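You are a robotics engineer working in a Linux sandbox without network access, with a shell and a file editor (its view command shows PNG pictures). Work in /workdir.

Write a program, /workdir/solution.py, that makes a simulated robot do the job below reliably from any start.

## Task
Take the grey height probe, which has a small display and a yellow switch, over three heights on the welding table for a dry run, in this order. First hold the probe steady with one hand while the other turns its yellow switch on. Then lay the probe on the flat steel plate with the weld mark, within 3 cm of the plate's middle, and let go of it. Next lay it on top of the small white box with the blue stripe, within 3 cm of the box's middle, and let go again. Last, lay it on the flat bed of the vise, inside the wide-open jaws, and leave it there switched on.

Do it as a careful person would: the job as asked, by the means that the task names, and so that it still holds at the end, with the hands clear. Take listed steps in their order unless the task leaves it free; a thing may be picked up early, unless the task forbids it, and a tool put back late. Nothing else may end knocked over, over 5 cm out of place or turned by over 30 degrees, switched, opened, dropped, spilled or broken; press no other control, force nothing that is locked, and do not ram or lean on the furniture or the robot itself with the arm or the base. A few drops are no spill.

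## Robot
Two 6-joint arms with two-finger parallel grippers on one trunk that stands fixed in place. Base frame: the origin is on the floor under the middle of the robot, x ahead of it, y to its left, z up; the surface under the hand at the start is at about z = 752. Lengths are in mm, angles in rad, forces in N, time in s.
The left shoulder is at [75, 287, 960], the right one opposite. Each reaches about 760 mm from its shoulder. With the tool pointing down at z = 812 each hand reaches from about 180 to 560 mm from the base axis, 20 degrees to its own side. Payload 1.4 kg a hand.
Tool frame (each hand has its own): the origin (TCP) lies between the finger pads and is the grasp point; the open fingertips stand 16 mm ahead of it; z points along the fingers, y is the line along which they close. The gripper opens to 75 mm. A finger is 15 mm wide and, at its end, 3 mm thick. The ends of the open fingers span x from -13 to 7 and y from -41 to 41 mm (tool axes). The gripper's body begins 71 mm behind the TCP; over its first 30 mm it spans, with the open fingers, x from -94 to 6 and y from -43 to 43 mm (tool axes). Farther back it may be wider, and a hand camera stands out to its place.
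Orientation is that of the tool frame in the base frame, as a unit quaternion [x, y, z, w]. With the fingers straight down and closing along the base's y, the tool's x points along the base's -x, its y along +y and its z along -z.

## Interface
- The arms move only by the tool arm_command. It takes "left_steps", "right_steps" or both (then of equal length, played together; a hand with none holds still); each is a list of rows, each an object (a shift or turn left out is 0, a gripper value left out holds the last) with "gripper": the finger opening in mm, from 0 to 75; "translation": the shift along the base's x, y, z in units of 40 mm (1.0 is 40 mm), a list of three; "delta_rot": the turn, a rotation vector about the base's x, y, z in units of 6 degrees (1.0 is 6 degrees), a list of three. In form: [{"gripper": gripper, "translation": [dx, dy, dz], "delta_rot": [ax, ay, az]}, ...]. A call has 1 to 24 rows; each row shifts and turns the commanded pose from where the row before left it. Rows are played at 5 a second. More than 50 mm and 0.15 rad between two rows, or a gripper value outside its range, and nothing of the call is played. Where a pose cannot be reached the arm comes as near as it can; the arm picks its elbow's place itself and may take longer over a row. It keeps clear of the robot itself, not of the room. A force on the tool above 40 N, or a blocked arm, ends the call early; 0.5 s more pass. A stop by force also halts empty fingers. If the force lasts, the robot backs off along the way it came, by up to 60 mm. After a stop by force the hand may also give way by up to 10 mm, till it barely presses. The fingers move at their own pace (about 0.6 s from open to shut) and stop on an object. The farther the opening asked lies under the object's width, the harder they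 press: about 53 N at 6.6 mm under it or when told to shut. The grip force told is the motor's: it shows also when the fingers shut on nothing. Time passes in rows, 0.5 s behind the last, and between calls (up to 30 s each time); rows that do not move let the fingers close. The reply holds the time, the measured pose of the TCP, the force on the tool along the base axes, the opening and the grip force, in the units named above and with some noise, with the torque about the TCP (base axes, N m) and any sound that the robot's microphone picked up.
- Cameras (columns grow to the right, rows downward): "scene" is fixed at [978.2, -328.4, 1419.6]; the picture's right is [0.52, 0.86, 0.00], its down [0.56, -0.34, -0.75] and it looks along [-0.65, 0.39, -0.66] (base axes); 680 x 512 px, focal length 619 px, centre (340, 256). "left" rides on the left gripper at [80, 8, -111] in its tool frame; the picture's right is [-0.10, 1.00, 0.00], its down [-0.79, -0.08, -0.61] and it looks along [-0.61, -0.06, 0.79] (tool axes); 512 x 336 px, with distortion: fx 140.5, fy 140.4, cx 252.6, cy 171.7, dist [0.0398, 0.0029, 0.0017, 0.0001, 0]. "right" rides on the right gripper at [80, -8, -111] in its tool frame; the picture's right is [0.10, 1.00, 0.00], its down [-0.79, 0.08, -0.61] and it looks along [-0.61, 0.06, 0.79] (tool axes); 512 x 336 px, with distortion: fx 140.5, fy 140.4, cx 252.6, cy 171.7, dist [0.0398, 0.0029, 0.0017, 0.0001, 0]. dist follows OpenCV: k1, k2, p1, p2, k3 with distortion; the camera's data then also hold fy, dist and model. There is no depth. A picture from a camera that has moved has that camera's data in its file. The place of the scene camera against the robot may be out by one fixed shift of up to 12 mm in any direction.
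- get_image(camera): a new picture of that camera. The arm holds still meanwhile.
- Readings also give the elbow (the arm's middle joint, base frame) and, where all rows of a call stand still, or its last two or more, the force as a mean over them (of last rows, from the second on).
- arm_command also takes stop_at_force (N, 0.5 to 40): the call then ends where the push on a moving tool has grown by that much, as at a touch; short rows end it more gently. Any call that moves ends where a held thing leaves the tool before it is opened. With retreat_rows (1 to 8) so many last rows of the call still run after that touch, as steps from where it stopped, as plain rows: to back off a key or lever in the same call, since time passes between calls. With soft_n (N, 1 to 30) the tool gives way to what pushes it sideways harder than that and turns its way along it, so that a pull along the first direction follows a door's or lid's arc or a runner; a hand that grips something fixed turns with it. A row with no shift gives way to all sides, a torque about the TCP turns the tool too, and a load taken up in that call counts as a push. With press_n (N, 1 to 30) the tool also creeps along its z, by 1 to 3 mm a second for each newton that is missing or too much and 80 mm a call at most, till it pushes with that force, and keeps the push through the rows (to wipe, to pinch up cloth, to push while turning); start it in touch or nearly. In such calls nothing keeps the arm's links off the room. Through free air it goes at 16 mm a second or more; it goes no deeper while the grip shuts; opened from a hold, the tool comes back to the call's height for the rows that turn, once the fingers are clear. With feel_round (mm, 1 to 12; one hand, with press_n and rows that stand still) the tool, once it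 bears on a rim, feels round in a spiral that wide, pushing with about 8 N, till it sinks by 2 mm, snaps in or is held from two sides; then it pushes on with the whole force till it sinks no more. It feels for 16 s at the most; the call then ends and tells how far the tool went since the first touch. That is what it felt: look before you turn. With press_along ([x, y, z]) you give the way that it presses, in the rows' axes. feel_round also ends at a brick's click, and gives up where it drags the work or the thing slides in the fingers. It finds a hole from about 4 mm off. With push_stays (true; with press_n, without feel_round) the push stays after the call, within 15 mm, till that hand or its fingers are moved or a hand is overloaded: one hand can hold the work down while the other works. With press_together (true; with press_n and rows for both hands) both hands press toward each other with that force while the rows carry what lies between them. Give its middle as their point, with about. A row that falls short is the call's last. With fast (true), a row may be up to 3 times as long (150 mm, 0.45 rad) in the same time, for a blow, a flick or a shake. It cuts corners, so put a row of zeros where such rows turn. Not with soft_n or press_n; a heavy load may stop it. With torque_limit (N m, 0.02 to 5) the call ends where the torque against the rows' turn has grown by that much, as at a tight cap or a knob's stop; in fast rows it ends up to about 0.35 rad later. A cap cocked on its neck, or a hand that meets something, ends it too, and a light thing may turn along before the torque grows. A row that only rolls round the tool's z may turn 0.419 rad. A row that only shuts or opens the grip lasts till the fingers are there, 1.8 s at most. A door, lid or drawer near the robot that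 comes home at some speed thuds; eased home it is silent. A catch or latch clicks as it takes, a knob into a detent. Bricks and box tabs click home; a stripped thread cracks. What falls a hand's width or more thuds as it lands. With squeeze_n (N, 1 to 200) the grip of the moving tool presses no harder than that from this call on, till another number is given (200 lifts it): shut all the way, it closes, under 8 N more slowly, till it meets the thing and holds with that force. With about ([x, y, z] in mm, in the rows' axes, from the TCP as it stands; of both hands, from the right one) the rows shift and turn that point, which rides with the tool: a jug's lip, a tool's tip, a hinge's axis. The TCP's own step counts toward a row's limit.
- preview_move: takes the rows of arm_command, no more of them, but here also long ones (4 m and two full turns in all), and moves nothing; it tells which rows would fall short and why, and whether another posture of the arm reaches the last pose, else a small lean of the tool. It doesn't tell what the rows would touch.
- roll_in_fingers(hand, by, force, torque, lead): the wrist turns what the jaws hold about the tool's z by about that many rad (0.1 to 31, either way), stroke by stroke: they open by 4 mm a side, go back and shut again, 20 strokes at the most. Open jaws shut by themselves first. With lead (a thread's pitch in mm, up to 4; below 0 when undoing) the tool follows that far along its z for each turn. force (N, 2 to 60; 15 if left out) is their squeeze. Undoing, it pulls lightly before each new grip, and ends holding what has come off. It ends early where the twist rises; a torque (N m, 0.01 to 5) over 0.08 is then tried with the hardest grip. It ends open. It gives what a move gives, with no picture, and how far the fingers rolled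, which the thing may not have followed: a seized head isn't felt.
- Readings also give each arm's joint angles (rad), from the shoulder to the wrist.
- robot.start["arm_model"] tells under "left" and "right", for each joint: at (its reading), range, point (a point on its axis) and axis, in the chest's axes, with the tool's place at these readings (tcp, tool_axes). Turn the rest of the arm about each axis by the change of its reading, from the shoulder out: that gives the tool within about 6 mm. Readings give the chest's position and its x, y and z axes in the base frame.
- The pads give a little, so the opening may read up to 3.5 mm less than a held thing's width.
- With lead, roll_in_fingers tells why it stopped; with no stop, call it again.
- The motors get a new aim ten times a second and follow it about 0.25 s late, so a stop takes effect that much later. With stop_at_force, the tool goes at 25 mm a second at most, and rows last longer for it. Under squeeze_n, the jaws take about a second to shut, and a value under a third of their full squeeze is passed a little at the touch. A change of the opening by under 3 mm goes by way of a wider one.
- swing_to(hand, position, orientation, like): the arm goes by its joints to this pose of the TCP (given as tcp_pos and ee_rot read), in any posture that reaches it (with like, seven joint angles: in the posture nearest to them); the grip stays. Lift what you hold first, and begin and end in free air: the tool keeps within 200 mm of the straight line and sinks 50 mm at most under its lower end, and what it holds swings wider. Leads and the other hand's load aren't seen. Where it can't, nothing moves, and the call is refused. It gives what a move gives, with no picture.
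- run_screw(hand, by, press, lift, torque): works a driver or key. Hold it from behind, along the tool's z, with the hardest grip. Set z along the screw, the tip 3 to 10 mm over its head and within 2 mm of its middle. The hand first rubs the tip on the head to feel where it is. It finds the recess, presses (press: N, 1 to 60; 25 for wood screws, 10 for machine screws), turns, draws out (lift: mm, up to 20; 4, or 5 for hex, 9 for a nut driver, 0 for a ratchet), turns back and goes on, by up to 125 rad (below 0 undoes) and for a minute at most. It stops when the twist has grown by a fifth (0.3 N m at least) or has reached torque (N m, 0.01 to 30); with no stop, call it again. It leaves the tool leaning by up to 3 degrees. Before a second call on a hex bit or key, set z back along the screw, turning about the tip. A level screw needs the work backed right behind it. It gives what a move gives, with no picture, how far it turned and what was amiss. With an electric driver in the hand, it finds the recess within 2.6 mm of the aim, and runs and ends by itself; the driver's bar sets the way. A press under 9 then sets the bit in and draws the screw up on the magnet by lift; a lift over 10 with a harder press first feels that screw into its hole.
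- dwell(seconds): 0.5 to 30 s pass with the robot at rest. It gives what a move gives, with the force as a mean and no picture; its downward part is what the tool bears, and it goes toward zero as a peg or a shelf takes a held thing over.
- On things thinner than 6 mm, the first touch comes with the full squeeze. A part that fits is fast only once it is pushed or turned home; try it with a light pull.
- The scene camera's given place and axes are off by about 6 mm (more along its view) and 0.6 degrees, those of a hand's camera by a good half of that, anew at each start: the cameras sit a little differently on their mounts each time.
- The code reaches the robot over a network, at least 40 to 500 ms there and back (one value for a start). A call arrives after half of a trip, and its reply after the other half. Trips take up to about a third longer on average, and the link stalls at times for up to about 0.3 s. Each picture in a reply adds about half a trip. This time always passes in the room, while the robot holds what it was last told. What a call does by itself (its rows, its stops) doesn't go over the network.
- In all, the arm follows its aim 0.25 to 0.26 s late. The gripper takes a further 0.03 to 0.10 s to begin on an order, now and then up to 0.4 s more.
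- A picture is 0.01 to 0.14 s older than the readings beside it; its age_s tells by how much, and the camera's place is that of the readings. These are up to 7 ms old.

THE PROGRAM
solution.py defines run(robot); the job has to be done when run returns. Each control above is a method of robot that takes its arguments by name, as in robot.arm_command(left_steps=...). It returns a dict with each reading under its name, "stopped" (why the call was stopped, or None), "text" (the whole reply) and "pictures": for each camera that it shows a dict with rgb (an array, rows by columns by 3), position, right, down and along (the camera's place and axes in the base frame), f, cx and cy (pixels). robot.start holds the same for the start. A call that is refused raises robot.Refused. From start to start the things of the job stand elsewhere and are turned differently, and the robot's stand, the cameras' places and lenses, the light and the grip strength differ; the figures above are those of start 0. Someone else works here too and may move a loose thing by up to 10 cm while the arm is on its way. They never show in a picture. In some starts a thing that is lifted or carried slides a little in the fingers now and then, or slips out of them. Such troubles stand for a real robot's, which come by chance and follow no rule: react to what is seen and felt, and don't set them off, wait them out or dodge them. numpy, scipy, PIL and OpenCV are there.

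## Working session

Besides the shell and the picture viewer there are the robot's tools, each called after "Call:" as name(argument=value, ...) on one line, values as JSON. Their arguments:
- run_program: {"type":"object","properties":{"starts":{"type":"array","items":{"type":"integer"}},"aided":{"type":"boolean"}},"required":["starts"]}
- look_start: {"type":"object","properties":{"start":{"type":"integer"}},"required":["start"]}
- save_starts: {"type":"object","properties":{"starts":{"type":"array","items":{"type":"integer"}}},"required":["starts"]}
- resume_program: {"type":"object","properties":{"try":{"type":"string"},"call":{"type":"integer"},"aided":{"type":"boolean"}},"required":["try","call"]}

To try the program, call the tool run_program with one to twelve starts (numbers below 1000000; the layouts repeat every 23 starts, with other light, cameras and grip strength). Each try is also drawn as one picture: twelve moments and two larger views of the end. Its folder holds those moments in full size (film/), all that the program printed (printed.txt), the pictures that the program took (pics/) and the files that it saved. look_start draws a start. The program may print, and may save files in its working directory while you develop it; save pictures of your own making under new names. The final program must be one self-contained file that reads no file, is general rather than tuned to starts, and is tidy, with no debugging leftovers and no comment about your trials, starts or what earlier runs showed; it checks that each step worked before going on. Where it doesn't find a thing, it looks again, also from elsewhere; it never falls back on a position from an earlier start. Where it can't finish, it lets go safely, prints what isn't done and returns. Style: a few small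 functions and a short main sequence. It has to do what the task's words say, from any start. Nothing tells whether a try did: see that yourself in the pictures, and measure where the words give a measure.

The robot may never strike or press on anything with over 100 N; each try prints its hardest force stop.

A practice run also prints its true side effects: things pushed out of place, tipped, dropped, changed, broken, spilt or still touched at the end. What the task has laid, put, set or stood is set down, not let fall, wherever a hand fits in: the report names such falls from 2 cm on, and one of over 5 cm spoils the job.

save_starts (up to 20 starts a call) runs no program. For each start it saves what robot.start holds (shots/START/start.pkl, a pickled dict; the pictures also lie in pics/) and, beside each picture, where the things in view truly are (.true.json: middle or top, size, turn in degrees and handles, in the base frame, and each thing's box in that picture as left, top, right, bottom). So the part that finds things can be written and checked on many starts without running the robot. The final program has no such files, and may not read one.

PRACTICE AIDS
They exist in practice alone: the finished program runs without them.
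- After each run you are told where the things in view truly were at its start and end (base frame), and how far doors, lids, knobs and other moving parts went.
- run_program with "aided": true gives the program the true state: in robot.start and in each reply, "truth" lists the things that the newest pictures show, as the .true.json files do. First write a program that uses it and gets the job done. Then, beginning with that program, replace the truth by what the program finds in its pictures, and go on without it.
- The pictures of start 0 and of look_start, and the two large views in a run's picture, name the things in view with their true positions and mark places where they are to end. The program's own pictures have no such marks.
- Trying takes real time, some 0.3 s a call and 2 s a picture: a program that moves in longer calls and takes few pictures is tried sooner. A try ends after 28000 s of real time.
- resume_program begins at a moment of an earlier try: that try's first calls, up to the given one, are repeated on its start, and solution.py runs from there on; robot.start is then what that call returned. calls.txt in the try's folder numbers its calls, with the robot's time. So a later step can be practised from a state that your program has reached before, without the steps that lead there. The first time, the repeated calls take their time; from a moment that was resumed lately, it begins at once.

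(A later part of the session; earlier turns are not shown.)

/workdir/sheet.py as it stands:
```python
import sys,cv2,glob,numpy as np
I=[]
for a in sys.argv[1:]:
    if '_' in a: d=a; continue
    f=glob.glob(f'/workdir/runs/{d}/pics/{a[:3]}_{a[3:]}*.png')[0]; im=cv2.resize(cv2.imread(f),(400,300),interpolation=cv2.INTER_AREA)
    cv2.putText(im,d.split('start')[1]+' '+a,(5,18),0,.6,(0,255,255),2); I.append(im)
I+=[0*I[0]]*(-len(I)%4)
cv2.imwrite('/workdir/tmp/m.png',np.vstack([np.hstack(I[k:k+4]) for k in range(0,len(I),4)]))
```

View /workdir/tmp/m.png

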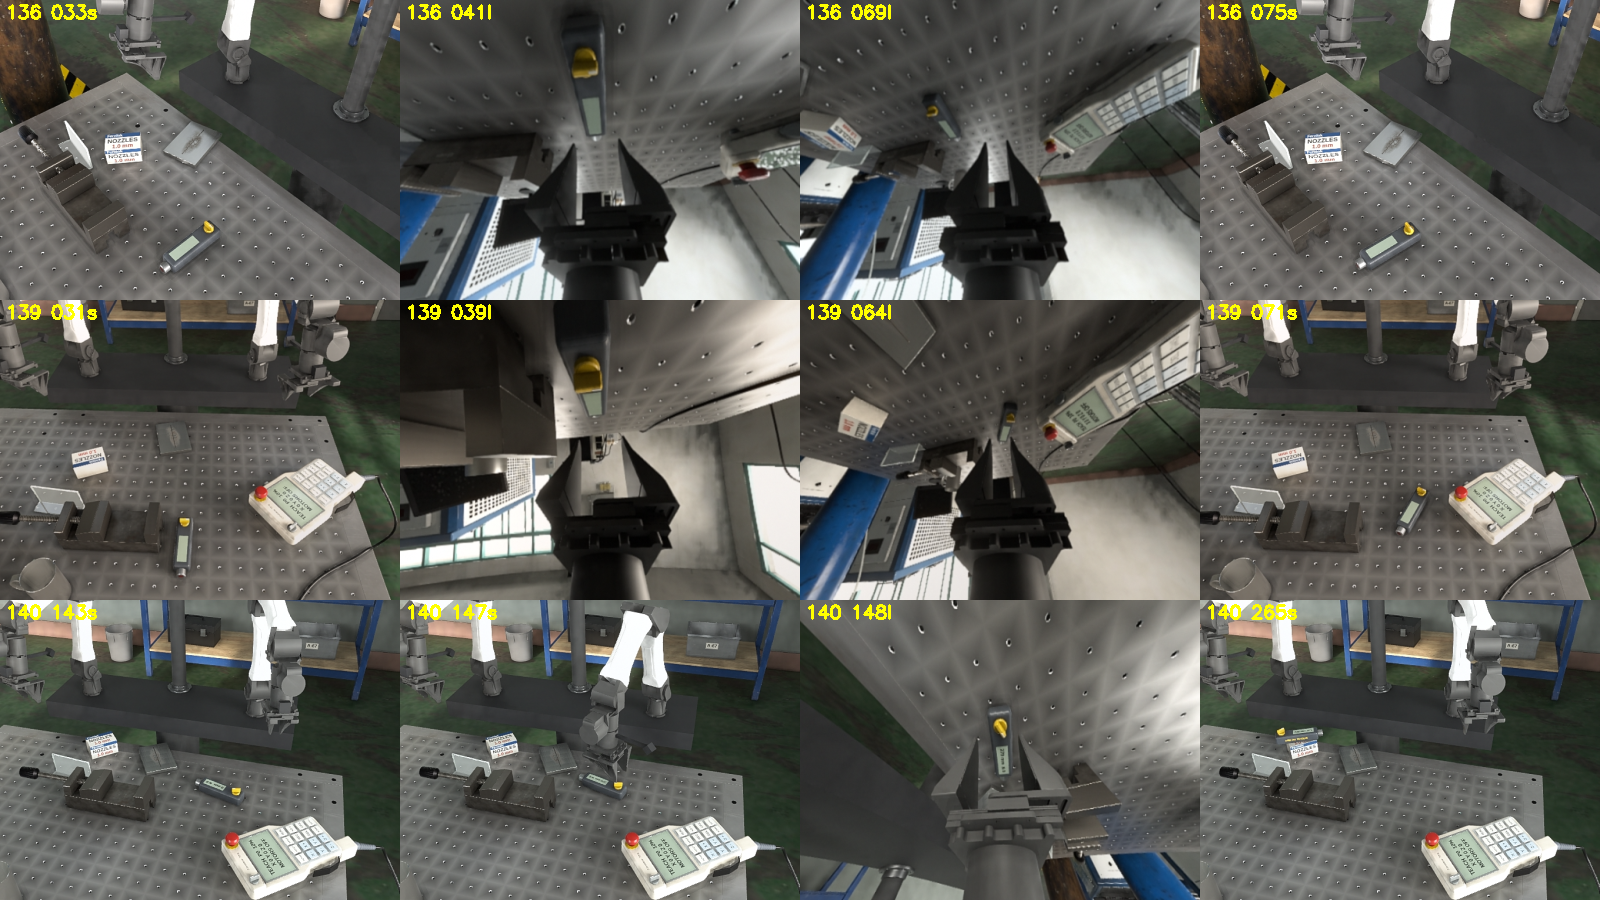

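Call:
run_program(starts=[142,143,144,145,146,147])

```text
start 142: the program ran to its end; ended at 502 s after 277 calls; force stops 0; side effects: none; picture: runs/031_start142/film.png
truly, at the start (base frame, mm): laser height probe middle [615.0, 135.0, 767.0], turned 0.0 degrees; probe switch middle [560.0, 135.0, 789.0], turned to -0.0 degrees (shut 0.0, open 60.0); weld test plate middle [318.0, 0.0, 758.0], turned 87.0 degrees; nozzle box middle [377.0, -184.0, 777.0], turned -153.0 degrees; vise bed top [550.0, -41.0, 802.0], turned -90.0 degrees; vise jaw middle [550.0, -135.0, 822.0], slid to 30.0 (shut -70.0, open 36.0); clear spatter guard middle [477.0, -269.0, 787.0], turned -96.0 degrees; machine vise middle [550.0, -99.0, 798.0], turned -90.0 degrees; vise screw middle [550.0, -313.0, 821.0], turned to 2700.0 degrees (shut 0.0, open 360.0); pendant enabling button middle [605.0, 295.0, 796.0], slid to -0.0 (shut 0.0, open 3.0); RUN key middle [588.0, 384.0, 812.0], slid to -0.0 (shut 0.0, open 2.0); HOLD key middle [571.0, 406.0, 812.0], slid to -0.0 (shut 0.0, open 2.0); pendant stop button middle [660.0, 271.0, 836.0], slid to 0.0 (shut 0.0, open 6.0); GAS key middle [553.0, 429.0, 812.0], slid to -0.0 (shut 0.0, open 2.0); CLEAR key middle [536.0, 451.0, 812.0], slid to -0.0 (shut 0.0, open 2.0)
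truly, at the end (base frame, mm): laser height probe middle [552.0, -55.0, 817.0], turned 180.0 degrees; probe switch middle [608.0, -55.0, 839.0], turned to 60.0 degrees (shut 0.0, open 60.0); weld test plate middle [318.0, 0.0, 758.0], turned 87.0 degrees; nozzle box middle [377.0, -184.0, 777.0], turned -153.0 degrees; vise bed top [550.0, -41.0, 802.0], turned -90.0 degrees; clear spatter guard middle [477.0, -269.0, 787.0], turned -96.0 degrees; CLEAR key middle [536.0, 451.0, 812.0], slid to -0.0 (shut 0.0, open 2.0); vise screw middle [550.0, -313.0, 821.0], turned to 2700.0 degrees (shut 0.0, open 360.0); GAS key middle [553.0, 429.0, 812.0], slid to -0.0 (shut 0.0, open 2.0); HOLD key middle [571.0, 406.0, 812.0], slid to -0.0 (shut 0.0, open 2.0); HOME key middle [559.0, 469.0, 812.0], slid to -0.0 (shut 0.0, open 2.0); DEL key middle [576.0, 447.0, 812.0], slid to -0.0 (shut 0.0, open 2.0); RUN key middle [588.0, 384.0, 812.0], slid to -0.0 (shut 0.0, open 2.0); REC key middle [594.0, 424.0, 812.0], slid to -0.0 (shut 0.0, open 2.0); Z plus key middle [581.0, 487.0, 812.0], slid to -0.0 (shut 0.0, open 2.0); Y plus key middle [599.0, 465.0, 812.0], slid to -0.0 (shut 0.0, open 2.0)
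truly, parts that move: probe switch turns from 0 (shut) to 60 (open) degrees: -0 at the start, -0 to 60 on the way, 60 at the end; vise jaw slides from -70 (shut) to 36 (open) mm: 30 at the start, 30 to 30 on the way, 30 at the end; vise screw turns from 0 (shut) to 360 (open) degrees: 2700 at the start, 2700 to 2700 on the way, 2700 at the end; pendant enabling button slides from 0 (shut) to 3 (open) mm: -0 at the start, -0 to -0 on the way, -0 at the end; RUN key slides from 0 (shut) to 2 (open) mm: -0 at the start, -0 to -0 on the way, -0 at the end; HOLD key slides from 0 (shut) to 2 (open) mm: -0 at the start, -0 to -0 on the way, -0 at the end; pendant stop button slides from 0 (shut) to 6 (open) mm: 0 at the start, 0 to 0 on the way, 0 at the end; GAS key slides from 0 (shut) to 2 (open) mm: -0 at the start, -0 to -0 on the way, -0 at the end

start 143: the program ran to its end; ended at 518 s after 267 calls; force stops 0; side effects: none; picture: runs/031_start143/film.png
truly, at the start (base frame, mm): laser height probe middle [470.0, 141.0, 767.0], turned 0.0 degrees; probe switch middle [415.0, 141.0, 789.0], turned to -0.0 degrees (shut 0.0, open 60.0); weld test plate middle [268.0, 82.0, 758.0], turned -169.0 degrees; nozzle box middle [242.0, -193.0, 777.0], turned 131.0 degrees; vise bed top [526.0, 9.0, 802.0], turned -90.0 degrees; clear spatter guard middle [453.0, -219.0, 787.0], turned -96.0 degrees; vise screw middle [526.0, -263.0, 821.0], turned to 2700.0 degrees (shut 0.0, open 360.0); vise jaw middle [526.0, -85.0, 822.0], slid to 30.0 (shut -70.0, open 36.0); machine vise middle [526.0, -49.0, 798.0], turned -90.0 degrees; pendant enabling button middle [555.0, 345.0, 796.0], slid to -0.0 (shut 0.0, open 3.0); pendant stop button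 middle [610.0, 321.0, 836.0], slid to 0.0 (shut 0.0, open 6.0); RUN key middle [538.0, 434.0, 812.0], slid to -0.0 (shut 0.0, open 2.0); HOLD key middle [521.0, 456.0, 812.0], slid to -0.0 (shut 0.0, open 2.0); GAS key middle [503.0, 479.0, 812.0], slid to -0.0 (shut 0.0, open 2.0); CLEAR key middle [486.0, 501.0, 812.0], slid to -0.0 (shut 0.0, open 2.0); SPEED key middle [561.0, 452.0, 812.0], slid to -0.0 (shut 0.0, open 2.0)
truly, at the end (base frame, mm): laser height probe middle [521.0, -6.0, 817.0], turned 180.0 degrees; probe switch middle [576.0, -7.0, 839.0], turned to 60.0 degrees (shut 0.0, open 60.0); weld test plate middle [268.0, 82.0, 758.0], turned -170.0 degrees; nozzle box middle [242.0, -193.0, 777.0], turned 131.0 degrees; vise bed top [526.0, 9.0, 802.0], turned -90.0 degrees; CLEAR key middle [486.0, 501.0, 812.0], slid to -0.0 (shut 0.0, open 2.0); GAS key middle [503.0, 479.0, 812.0], slid to -0.0 (shut 0.0, open 2.0); HOLD key middle [521.0, 456.0, 812.0], slid to -0.0 (shut 0.0, open 2.0); RUN key middle [538.0, 434.0, 812.0], slid to -0.0 (shut 0.0, open 2.0); clear spatter guard middle [453.0, -219.0, 787.0], turned -96.0 degrees; HOME key middle [509.0, 519.0, 812.0], slid to -0.0 (shut 0.0, open 2.0); DEL key middle [526.0, 497.0, 812.0], slid to -0.0 (shut 0.0, open 2.0); vise screw middle [526.0, -263.0, 821.0], turned to 2700.0 degrees (shut 0.0, open 360.0); REC key middle [544.0, 474.0, 812.0], slid to -0.0 (shut 0.0, open 2.0); pendant enabling button middle [555.0, 345.0, 796.0], slid to -0.0 (shut 0.0, open 3.0); SPEED key middle [561.0, 452.0, 812.0], slid to -0.0 (shut 0.0, open 2.0)
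truly, parts that move: probe switch turns from 0 (shut) to 60 (open) degrees: -0 at the start, -0 to 60 on the way, 60 at the end; vise screw turns from 0 (shut) to 360 (open) degrees: 2700 at the start, 2700 to 2700 on the way, 2700 at the end; vise jaw slides from -70 (shut) to 36 (open) mm: 30 at the start, 30 to 30 on the way, 30 at the end; pendant enabling button slides from 0 (shut) to 3 (open) mm: -0 at the start, -0 to -0 on the way, -0 at the end; pendant stop button slides from 0 (shut) to 6 (open) mm: 0 at the start, 0 to 0 on the way, 0 at the end; RUN key slides from 0 (shut) to 2 (open) mm: -0 at the start, -0 to -0 on the way, -0 at the end; HOLD key slides from 0 (shut) to 2 (open) mm: -0 at the start, -0 to -0 on the way, -0 at the end; GAS key slides from 0 (shut) to 2 (open) mm: -0 at the start, -0 to -0 on the way, -0 at the end

start 144: the program ran to its end; ended at 516 s after 273 calls; force stops 0; side effects: none; picture: runs/031_start144/film.png
truly, at the start (base frame, mm): laser height probe middle [504.0, 49.0, 767.0], turned 0.0 degrees; probe switch middle [448.0, 49.0, 789.0], turned to -0.0 degrees (shut 0.0, open 60.0); weld test plate middle [321.0, 14.0, 758.0], turned -53.0 degrees; nozzle box middle [355.0, -292.0, 777.0], turned 158.0 degrees; vise bed top [545.0, -158.0, 802.0], turned -90.0 degrees; GAS key middle [453.0, 429.0, 812.0], slid to -0.0 (shut 0.0, open 2.0); HOLD key middle [471.0, 406.0, 812.0], slid to -0.0 (shut 0.0, open 2.0); CLEAR key middle [436.0, 451.0, 812.0], slid to -0.0 (shut 0.0, open 2.0); RUN key middle [488.0, 384.0, 812.0], slid to -0.0 (shut 0.0, open 2.0); pendant enabling button middle [505.0, 295.0, 796.0], slid to -0.0 (shut 0.0, open 3.0); DEL key middle [476.0, 447.0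, 812.0], slid to -0.0 (shut 0.0, open 2.0); REC key middle [494.0, 424.0, 812.0], slid to -0.0 (shut 0.0, open 2.0); HOME key middle [459.0, 469.0, 812.0], slid to -0.0 (shut 0.0, open 2.0); SPEED key middle [511.0, 402.0, 812.0], slid to -0.0 (shut 0.0, open 2.0); pendant stop button middle [560.0, 271.0, 836.0], slid to 0.0 (shut 0.0, open 6.0); Y plus key middle [499.0, 464.0, 812.0], slid to -0.0 (shut 0.0, open 2.0)
truly, at the end (base frame, mm): laser height probe middle [548.0, -170.0, 817.0], turned -179.0 degrees; probe switch middle [604.0, -170.0, 839.0], turned to 60.0 degrees (shut 0.0, open 60.0); weld test plate middle [321.0, 14.0, 758.0], turned -53.0 degrees; nozzle box middle [355.0, -292.0, 777.0], turned 158.0 degrees; vise bed top [545.0, -158.0, 802.0], turned -90.0 degrees; CLEAR key middle [436.0, 451.0, 812.0], slid to -0.0 (shut 0.0, open 2.0); GAS key middle [453.0, 429.0, 812.0], slid to -0.0 (shut 0.0, open 2.0); HOLD key middle [471.0, 406.0, 812.0], slid to -0.0 (shut 0.0, open 2.0); HOME key middle [459.0, 469.0, 812.0], slid to -0.0 (shut 0.0, open 2.0); RUN key middle [488.0, 384.0, 812.0], slid to -0.0 (shut 0.0, open 2.0); DEL key middle [476.0, 447.0, 812.0], slid to -0.0 (shut 0.0, open 2.0); clear spatter guard middle [472.0, -386.0, 787.0], turned -96.0 degrees; REC key middle [494.0, 424.0, 812.0], slid to -0.0 (shut 0.0, open 2.0); Z plus key middle [482.0, 487.0, 812.0], slid to -0.0 (shut 0.0, open 2.0); SPEED key middle [511.0, 402.0, 812.0], slid to -0.0 (shut 0.0, open 2.0); Y plus key middle [499.0, 464.0, 812.0], slid to -0.0 (shut 0.0, open 2.0)
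truly, parts that move: probe switch turns from 0 (shut) to 60 (open) degrees: -0 at the start, -0 to 60 on the way, 60 at the end; GAS key slides from 0 (shut) to 2 (open) mm: -0 at the start, -0 to -0 on the way, -0 at the end; HOLD key slides from 0 (shut) to 2 (open) mm: -0 at the start, -0 to -0 on the way, -0 at the end; CLEAR key slides from 0 (shut) to 2 (open) mm: -0 at the start, -0 to -0 on the way, -0 at the end; RUN key slides from 0 (shut) to 2 (open) mm: -0 at the start, -0 to -0 on the way, -0 at the end; pendant enabling button slides from 0 (shut) to 3 (open) mm: -0 at the start, -0 to -0 on the way, -0 at the end; DEL key slides from 0 (shut) to 2 (open) mm: -0 at the start, -0 to -0 on the way, -0 at the end; REC key slides from 0 (shut) to 2 (open) mm: -0 at the start, -0 to -0 on the way, -0 at the end

start 145: the program ran to its end; ended at 612 s after 273 calls; force stops 0; side effects: none; picture: runs/031_start145/film.png
truly, at the start (base frame, mm): laser height probe middle [438.0, 216.0, 767.0], turned 0.0 degrees; probe switch middle [383.0, 216.0, 789.0], turned to -0.0 degrees (shut 0.0, open 60.0); weld test plate middle [287.0, -52.0, 758.0], turned 33.0 degrees; nozzle box middle [396.0, -264.0, 777.0], turned 54.0 degrees; clear spatter guard middle [522.0, -259.0, 787.0], turned -96.0 degrees; vise screw middle [595.0, -303.0, 821.0], turned to 2700.0 degrees (shut 0.0, open 360.0); vise jaw middle [595.0, -125.0, 822.0], slid to 30.0 (shut -70.0, open 36.0); machine vise middle [595.0, -89.0, 798.0], turned -90.0 degrees; CLEAR key middle [486.0, 551.0, 812.0], slid to -0.0 (shut 0.0, open 2.0); GAS key middle [503.0, 529.0, 812.0], slid to -0.0 (shut 0.0, open 2.0); HOLD key middle [521.0, 506.0, 812.0], slid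 to -0.0 (shut 0.0, open 2.0); DEL key middle [526.0, 547.0, 812.0], slid to -0.0 (shut 0.0, open 2.0); RUN key middle [538.0, 484.0, 812.0], slid to -0.0 (shut 0.0, open 2.0); REC key middle [544.0, 524.0, 812.0], slid to -0.0 (shut 0.0, open 2.0); Y plus key middle [549.0, 565.0, 812.0], slid to -0.0 (shut 0.0, open 2.0); SPEED key middle [561.0, 502.0, 812.0], slid to -0.0 (shut 0.0, open 2.0)
truly, at the end (base frame, mm): laser height probe middle [602.0, -41.0, 817.0], turned -1.0 degrees; probe switch middle [547.0, -41.0, 839.0], turned to 60.0 degrees (shut 0.0, open 60.0); weld test plate middle [287.0, -52.0, 758.0], turned 33.0 degrees; nozzle box middle [396.0, -264.0, 777.0], turned 54.0 degrees; vise bed top [595.0, -31.0, 802.0], turned -90.0 degrees; GAS key middle [503.0, 529.0, 812.0], slid to -0.0 (shut 0.0, open 2.0); HOLD key middle [521.0, 506.0, 812.0], slid to -0.0 (shut 0.0, open 2.0); RUN key middle [538.0, 484.0, 812.0], slid to -0.0 (shut 0.0, open 2.0); clear spatter guard middle [522.0, -259.0, 787.0], turned -96.0 degrees; pendant enabling button middle [555.0, 395.0, 796.0], slid to -0.0 (shut 0.0, open 3.0); DEL key middle [526.0, 547.0, 812.0], slid to -0.0 (shut 0.0, open 2.0); REC key middle [544.0, 524.0, 812.0], slid to -0.0 (shut 0.0, open 2.0); SPEED key middle [561.0, 502.0, 812.0], slid to -0.0 (shut 0.0, open 2.0); vise screw middle [595.0, -303.0, 821.0], turned to 2700.0 degrees (shut 0.0, open 360.0); pendant stop button middle [610.0, 371.0, 836.0], slid to 0.0 (shut 0.0, open 6.0); Y plus key middle [549.0, 565.0, 812.0], slid to -0.0 (shut 0.0, open 2.0)
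truly, parts that move: probe switch turns from 0 (shut) to 60 (open) degrees: -0 at the start, -0 to 60 on the way, 60 at the end; vise screw turns from 0 (shut) to 360 (open) degrees: 2700 at the start, 2700 to 2700 on the way, 2700 at the end; vise jaw slides from -70 (shut) to 36 (open) mm: 30 at the start, 30 to 30 on the way, 30 at the end; CLEAR key slides from 0 (shut) to 2 (open) mm: -0 at the start, -0 to -0 on the way, -0 at the end; GAS key slides from 0 (shut) to 2 (open) mm: -0 at the start, -0 to -0 on the way, -0 at the end; HOLD key slides from 0 (shut) to 2 (open) mm: -0 at the start, -0 to -0 on the way, -0 at the end; DEL key slides from 0 (shut) to 2 (open) mm: -0 at the start, -0 to -0 on the way, -0 at the end; RUN key slides from 0 (shut) to 2 (open) mm: -0 at the start, -0 to -0 on the way, -0 at the end

start 146: the program ran to its end; ended at 532 s after 284 calls; force stops 0; side effects: none; picture: runs/031_start146/film.png
truly, at the start (base frame, mm): laser height probe middle [680.0, 229.0, 767.0], turned 0.0 degrees; probe switch middle [625.0, 229.0, 789.0], turned to -0.0 degrees (shut 0.0, open 60.0); weld test plate middle [425.0, -12.0, 758.0], turned 161.0 degrees; nozzle box middle [347.0, -157.0, 777.0], turned 96.0 degrees; vise bed top [592.0, 59.0, 802.0], turned -90.0 degrees; clear spatter guard middle [519.0, -169.0, 787.0], turned -96.0 degrees; vise screw middle [592.0, -213.0, 821.0], turned to 2700.0 degrees (shut 0.0, open 360.0); CLEAR key middle [436.0, 551.0, 812.0], slid to -0.0 (shut 0.0, open 2.0); GAS key middle [453.0, 529.0, 812.0], slid to -0.0 (shut 0.0, open 2.0); HOLD key middle [471.0, 506.0, 812.0], slid to -0.0 (shut 0.0, open 2.0); HOME key middle [459.0, 569.0, 812.0], slid to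 -0.0 (shut 0.0, open 2.0); DEL key middle [476.0, 547.0, 812.0], slid to -0.0 (shut 0.0, open 2.0); RUN key middle [488.0, 484.0, 812.0], slid to -0.0 (shut 0.0, open 2.0); REC key middle [494.0, 524.0, 812.0], slid to -0.0 (shut 0.0, open 2.0); vise jaw middle [592.0, -35.0, 822.0], slid to 30.0 (shut -70.0, open 36.0); Y plus key middle [499.0, 565.0, 812.0], slid to -0.0 (shut 0.0, open 2.0)
truly, at the end (base frame, mm): laser height probe middle [600.0, 44.0, 817.0], turned 0.0 degrees; probe switch middle [544.0, 44.0, 839.0], turned to 60.0 degrees (shut 0.0, open 60.0); weld test plate middle [425.0, -12.0, 758.0], turned 161.0 degrees; nozzle box middle [365.0, -217.0, 777.0], turned 95.0 degrees; vise bed top [592.0, 59.0, 802.0], turned -90.0 degrees; HOLD key middle [471.0, 506.0, 812.0], slid to -0.0 (shut 0.0, open 2.0); RUN key middle [488.0, 484.0, 812.0], slid to -0.0 (shut 0.0, open 2.0); pendant enabling button middle [505.0, 395.0, 796.0], slid to -0.0 (shut 0.0, open 3.0); REC key middle [494.0, 524.0, 812.0], slid to -0.0 (shut 0.0, open 2.0); SPEED key middle [511.0, 502.0, 812.0], slid to -0.0 (shut 0.0, open 2.0); pendant stop button middle [560.0, 371.0, 836.0], slid to 0.0 (shut 0.0, open 6.0); X plus key middle [517.0, 542.0, 812.0], slid to -0.0 (shut 0.0, open 2.0); RESET key middle [534.0, 520.0, 812.0], slid to -0.0 (shut 0.0, open 2.0); teach pendant middle [506.0, 539.0, 785.0], turned -142.0 degrees; X minus key middle [539.0, 560.0, 812.0], slid to -0.0 (shut 0.0, open 2.0); MOTOR key middle [557.0, 538.0, 812.0], slid to -0.0 (shut 0.0, open 2.0)
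truly, parts that move: probe switch turns from 0 (shut) to 60 (open) degrees: -0 at the start, -0 to 60 on the way, 60 at the end; vise screw turns from 0 (shut) to 360 (open) degrees: 2700 at the start, 2700 to 2700 on the way, 2700 at the end; CLEAR key slides from 0 (shut) to 2 (open) mm: -0 at the start, -0 to -0 on the way, -0 at the end; GAS key slides from 0 (shut) to 2 (open) mm: -0 at the start, -0 to -0 on the way, -0 at the end; HOLD key slides from 0 (shut) to 2 (open) mm: -0 at the start, -0 to -0 on the way, -0 at the end; HOME key slides from 0 (shut) to 2 (open) mm: -0 at the start, -0 to -0 on the way, -0 at the end; DEL key slides from 0 (shut) to 2 (open) mm: -0 at the start, -0 to -0 on the way, -0 at the end; RUN key slides from 0 (shut) to 2 (open) mm: -0 at the start, -0 to -0 on the way, -0 at the end

start 147: the program ran to its end; ended at 871 s after 323 calls; force stops 0; side effects: none; picture: runs/031_start147/film.png
truly, at the start (base frame, mm): laser height probe middle [506.0, 221.0, 767.0], turned 0.0 degrees; probe switch middle [451.0, 221.0, 789.0], turned to -0.0 degrees (shut 0.0, open 60.0); weld test plate middle [351.0, 70.0, 758.0], turned -174.0 degrees; nozzle box middle [406.0, -104.0, 777.0], turned 179.0 degrees; vise bed top [595.0, 53.0, 802.0], turned -90.0 degrees; clear spatter guard middle [522.0, -175.0, 787.0], turned -96.0 degrees; vise screw middle [595.0, -219.0, 821.0], turned to 2700.0 degrees (shut 0.0, open 360.0); vise jaw middle [595.0, -41.0, 822.0], slid to 30.0 (shut -70.0, open 36.0); pendant enabling button middle [555.0, 345.0, 796.0], slid to -0.0 (shut 0.0, open 3.0); RUN key middle [538.0, 434.0, 812.0], slid to -0.0 (shut 0.0, open 2.0); machine vise middle [595.0, -5.0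, 798.0], turned -90.0 degrees; HOLD key middle [521.0, 456.0, 812.0], slid to -0.0 (shut 0.0, open 2.0); pendant stop button middle [610.0, 321.0, 836.0], slid to 0.0 (shut 0.0, open 6.0); GAS key middle [503.0, 479.0, 812.0], slid to -0.0 (shut 0.0, open 2.0); CLEAR key middle [486.0, 501.0, 812.0], slid to -0.0 (shut 0.0, open 2.0); SPEED key middle [561.0, 452.0, 812.0], slid to -0.0 (shut 0.0, open 2.0)
truly, at the end (base frame, mm): laser height probe middle [604.0, 36.0, 817.0], turned 178.0 degrees; probe switch middle [660.0, 34.0, 839.0], turned to 60.0 degrees (shut 0.0, open 60.0); weld test plate middle [351.0, 70.0, 758.0], turned -174.0 degrees; nozzle box middle [406.0, -104.0, 777.0], turned 179.0 degrees; vise bed top [595.0, 53.0, 802.0], turned -90.0 degrees; CLEAR key middle [486.0, 501.0, 812.0], slid to -0.0 (shut 0.0, open 2.0); GAS key middle [503.0, 479.0, 812.0], slid to -0.0 (shut 0.0, open 2.0); HOLD key middle [521.0, 456.0, 812.0], slid to -0.0 (shut 0.0, open 2.0); RUN key middle [538.0, 434.0, 812.0], slid to -0.0 (shut 0.0, open 2.0); HOME key middle [509.0, 519.0, 812.0], slid to -0.0 (shut 0.0, open 2.0); DEL key middle [526.0, 497.0, 812.0], slid to -0.0 (shut 0.0, open 2.0); REC key middle [544.0, 474.0, 812.0], slid to -0.0 (shut 0.0, open 2.0); pendant enabling button middle [555.0, 345.0, 796.0], slid to -0.0 (shut 0.0, open 3.0); SPEED key middle [561.0, 452.0, 812.0], slid to -0.0 (shut 0.0, open 2.0); Z plus key middle [531.0, 537.0, 812.0], slid to -0.0 (shut 0.0, open 2.0); Y plus key middle [549.0, 515.0, 812.0], slid to -0.0 (shut 0.0, open 2.0)
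truly, parts that move: probe switch turns from 0 (shut) to 60 (open) degrees: -0 at the start, -0 to 60 on the way, 60 at the end; vise screw turns from 0 (shut) to 360 (open) degrees: 2700 at the start, 2700 to 2700 on the way, 2700 at the end; vise jaw slides from -70 (shut) to 36 (open) mm: 30 at the start, 30 to 30 on the way, 30 at the end; pendant enabling button slides from 0 (shut) to 3 (open) mm: -0 at the start, -0 to -0 on the way, -0 at the end; RUN key slides from 0 (shut) to 2 (open) mm: -0 at the start, -0 to -0 on the way, -0 at the end; HOLD key slides from 0 (shut) to 2 (open) mm: -0 at the start, -0 to -0 on the way, -0 at the end; pendant stop button slides from 0 (shut) to 6 (open) mm: 0 at the start, 0 to 0 on the way, 0 at the end; GAS key slides from 0 (shut) to 2 (open) mm: -0 at the start, -0 to -0 on the way, -0 at the end
```

```bash
cd /workdir && cat runs/031*/printed.txt; OMP_NUM_THREADS=1 timeout 560 python3 chk.py 031
```

```text
031_start142  030:table 614,136 | 092:table 454,179 | 150:table 452,180 ON | 211:plate off 4 ON | 258:box off 3 ON | 303:end 551,-55 ON
031_start143  030:table 470,142 | 091:table 398,239 | 143:table 401,240 ON | 199:plate off 1 ON | 247:box off 0 ON | 293:end 521,-6 ON
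031_start144  030:table 503,50 | 093:table 452,117 | 148:table 451,119 ON | 205:plate off 3 ON | 253:box off 1 ON | 297:end 548,-169 ON
031_start145  033:table 438,217 | 099:table 493,111 | 155:table 494,111 ON | 211:plate off 4 ON | 257:box off 3 ON | 302:end 602,-41 ON
031_start146  030:table 680,229 | 092:table 310,70 | [box moved 64] | 151:table 311,71 ON | 209:plate off 1 ON | 259:box off 4 ON | 311:end 599,44 ON
031_start147  033:table 506,222 | 091:table 374,256 | 149:table 373,258 ON | 174:table 334,338 ON | 187:table 334,338 ON | 195:table 334,338 ON | 203:table 334,338 ON | 211:table 334,338 ON | 263:plate off 2 ON | 309:box off 1 ON | 357:end 604,36 ON
```

View /workdir/tmp/chk.png

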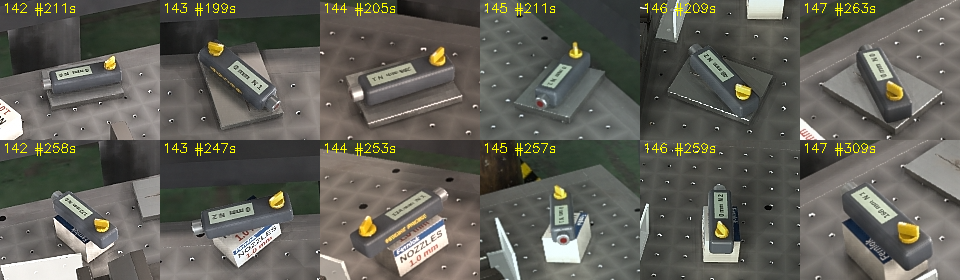

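```bash
cd /workdir && N=$(ls runs/031_start147/pics/*.png | sed 's/.*\///; s/.png//' | awk -F_ '$1>=149 && $1<=174 {printf "%s%s ", $1, substr($2,1,1)}'); echo $N; python3 sheet.py 031_start147 $N; md5sum solution.py tmp/final_030.py runs/031_start147/solution.py; grep -nE "open\(|pickle|import os|truth|TODO|debug" solution.py
```

```text
149s 150s 153s 154l 169l 172r 174s
986379e94eb54e5c26b861d3e5faf956  solution.py
986379e94eb54e5c26b861d3e5faf956  tmp/final_030.py
986379e94eb54e5c26b861d3e5faf956  runs/031_start147/solution.py
```

View /workdir/tmp/m.png

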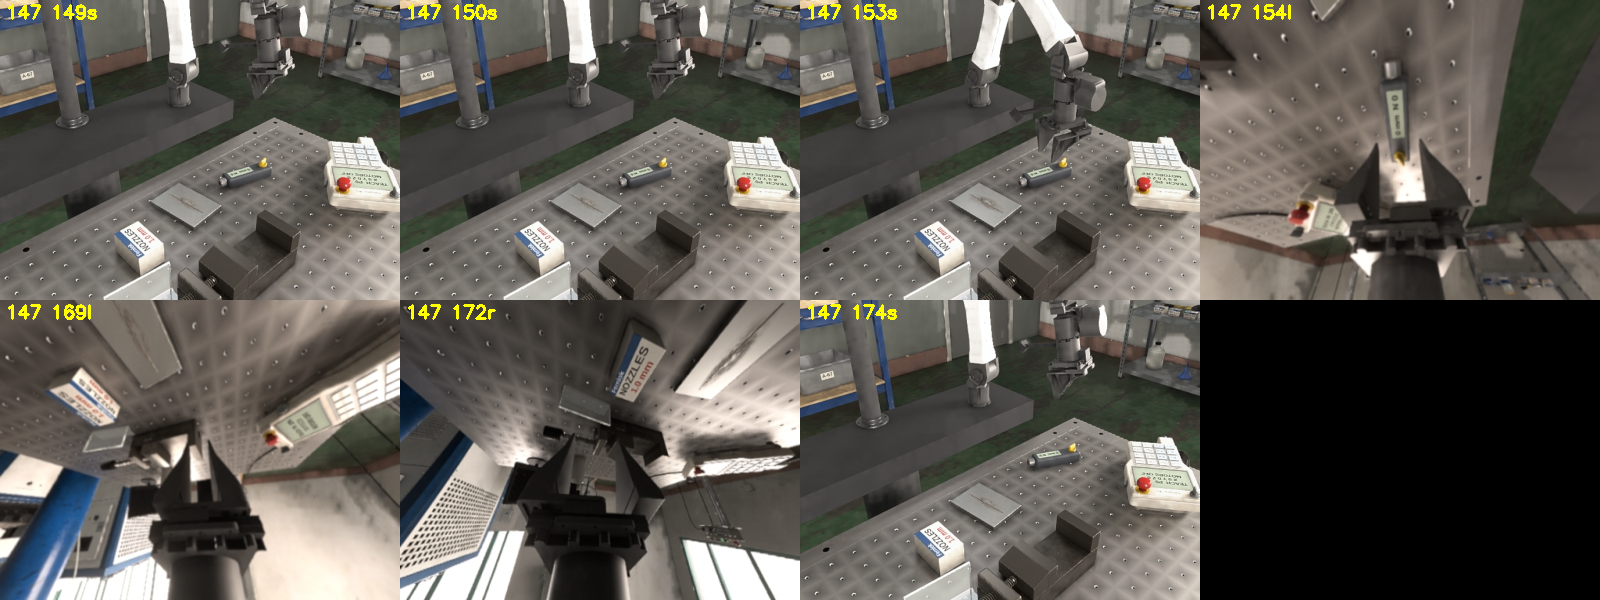

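View /workdir/runs/031_start146/film.png

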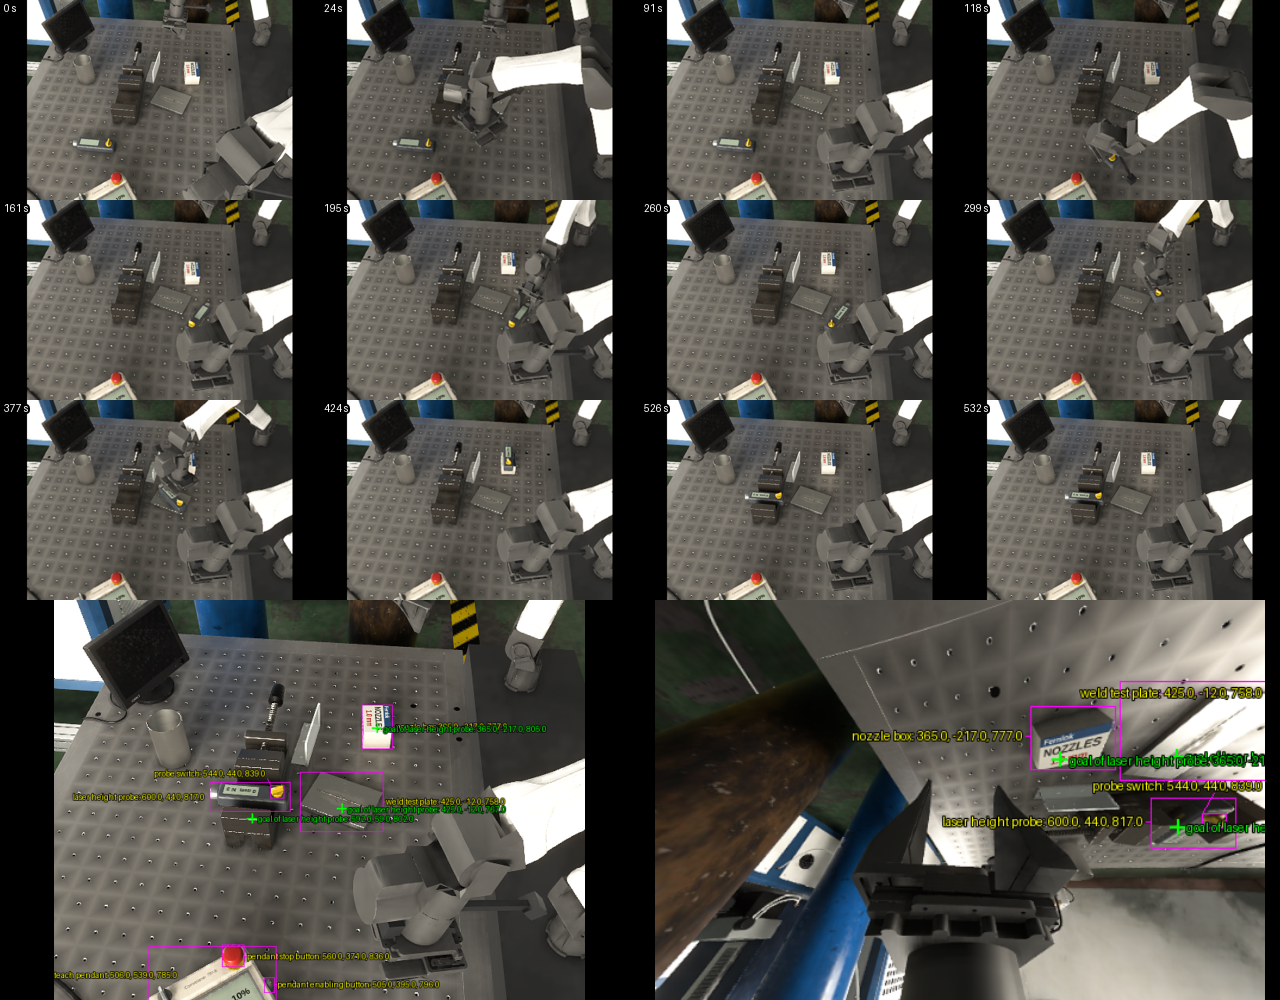

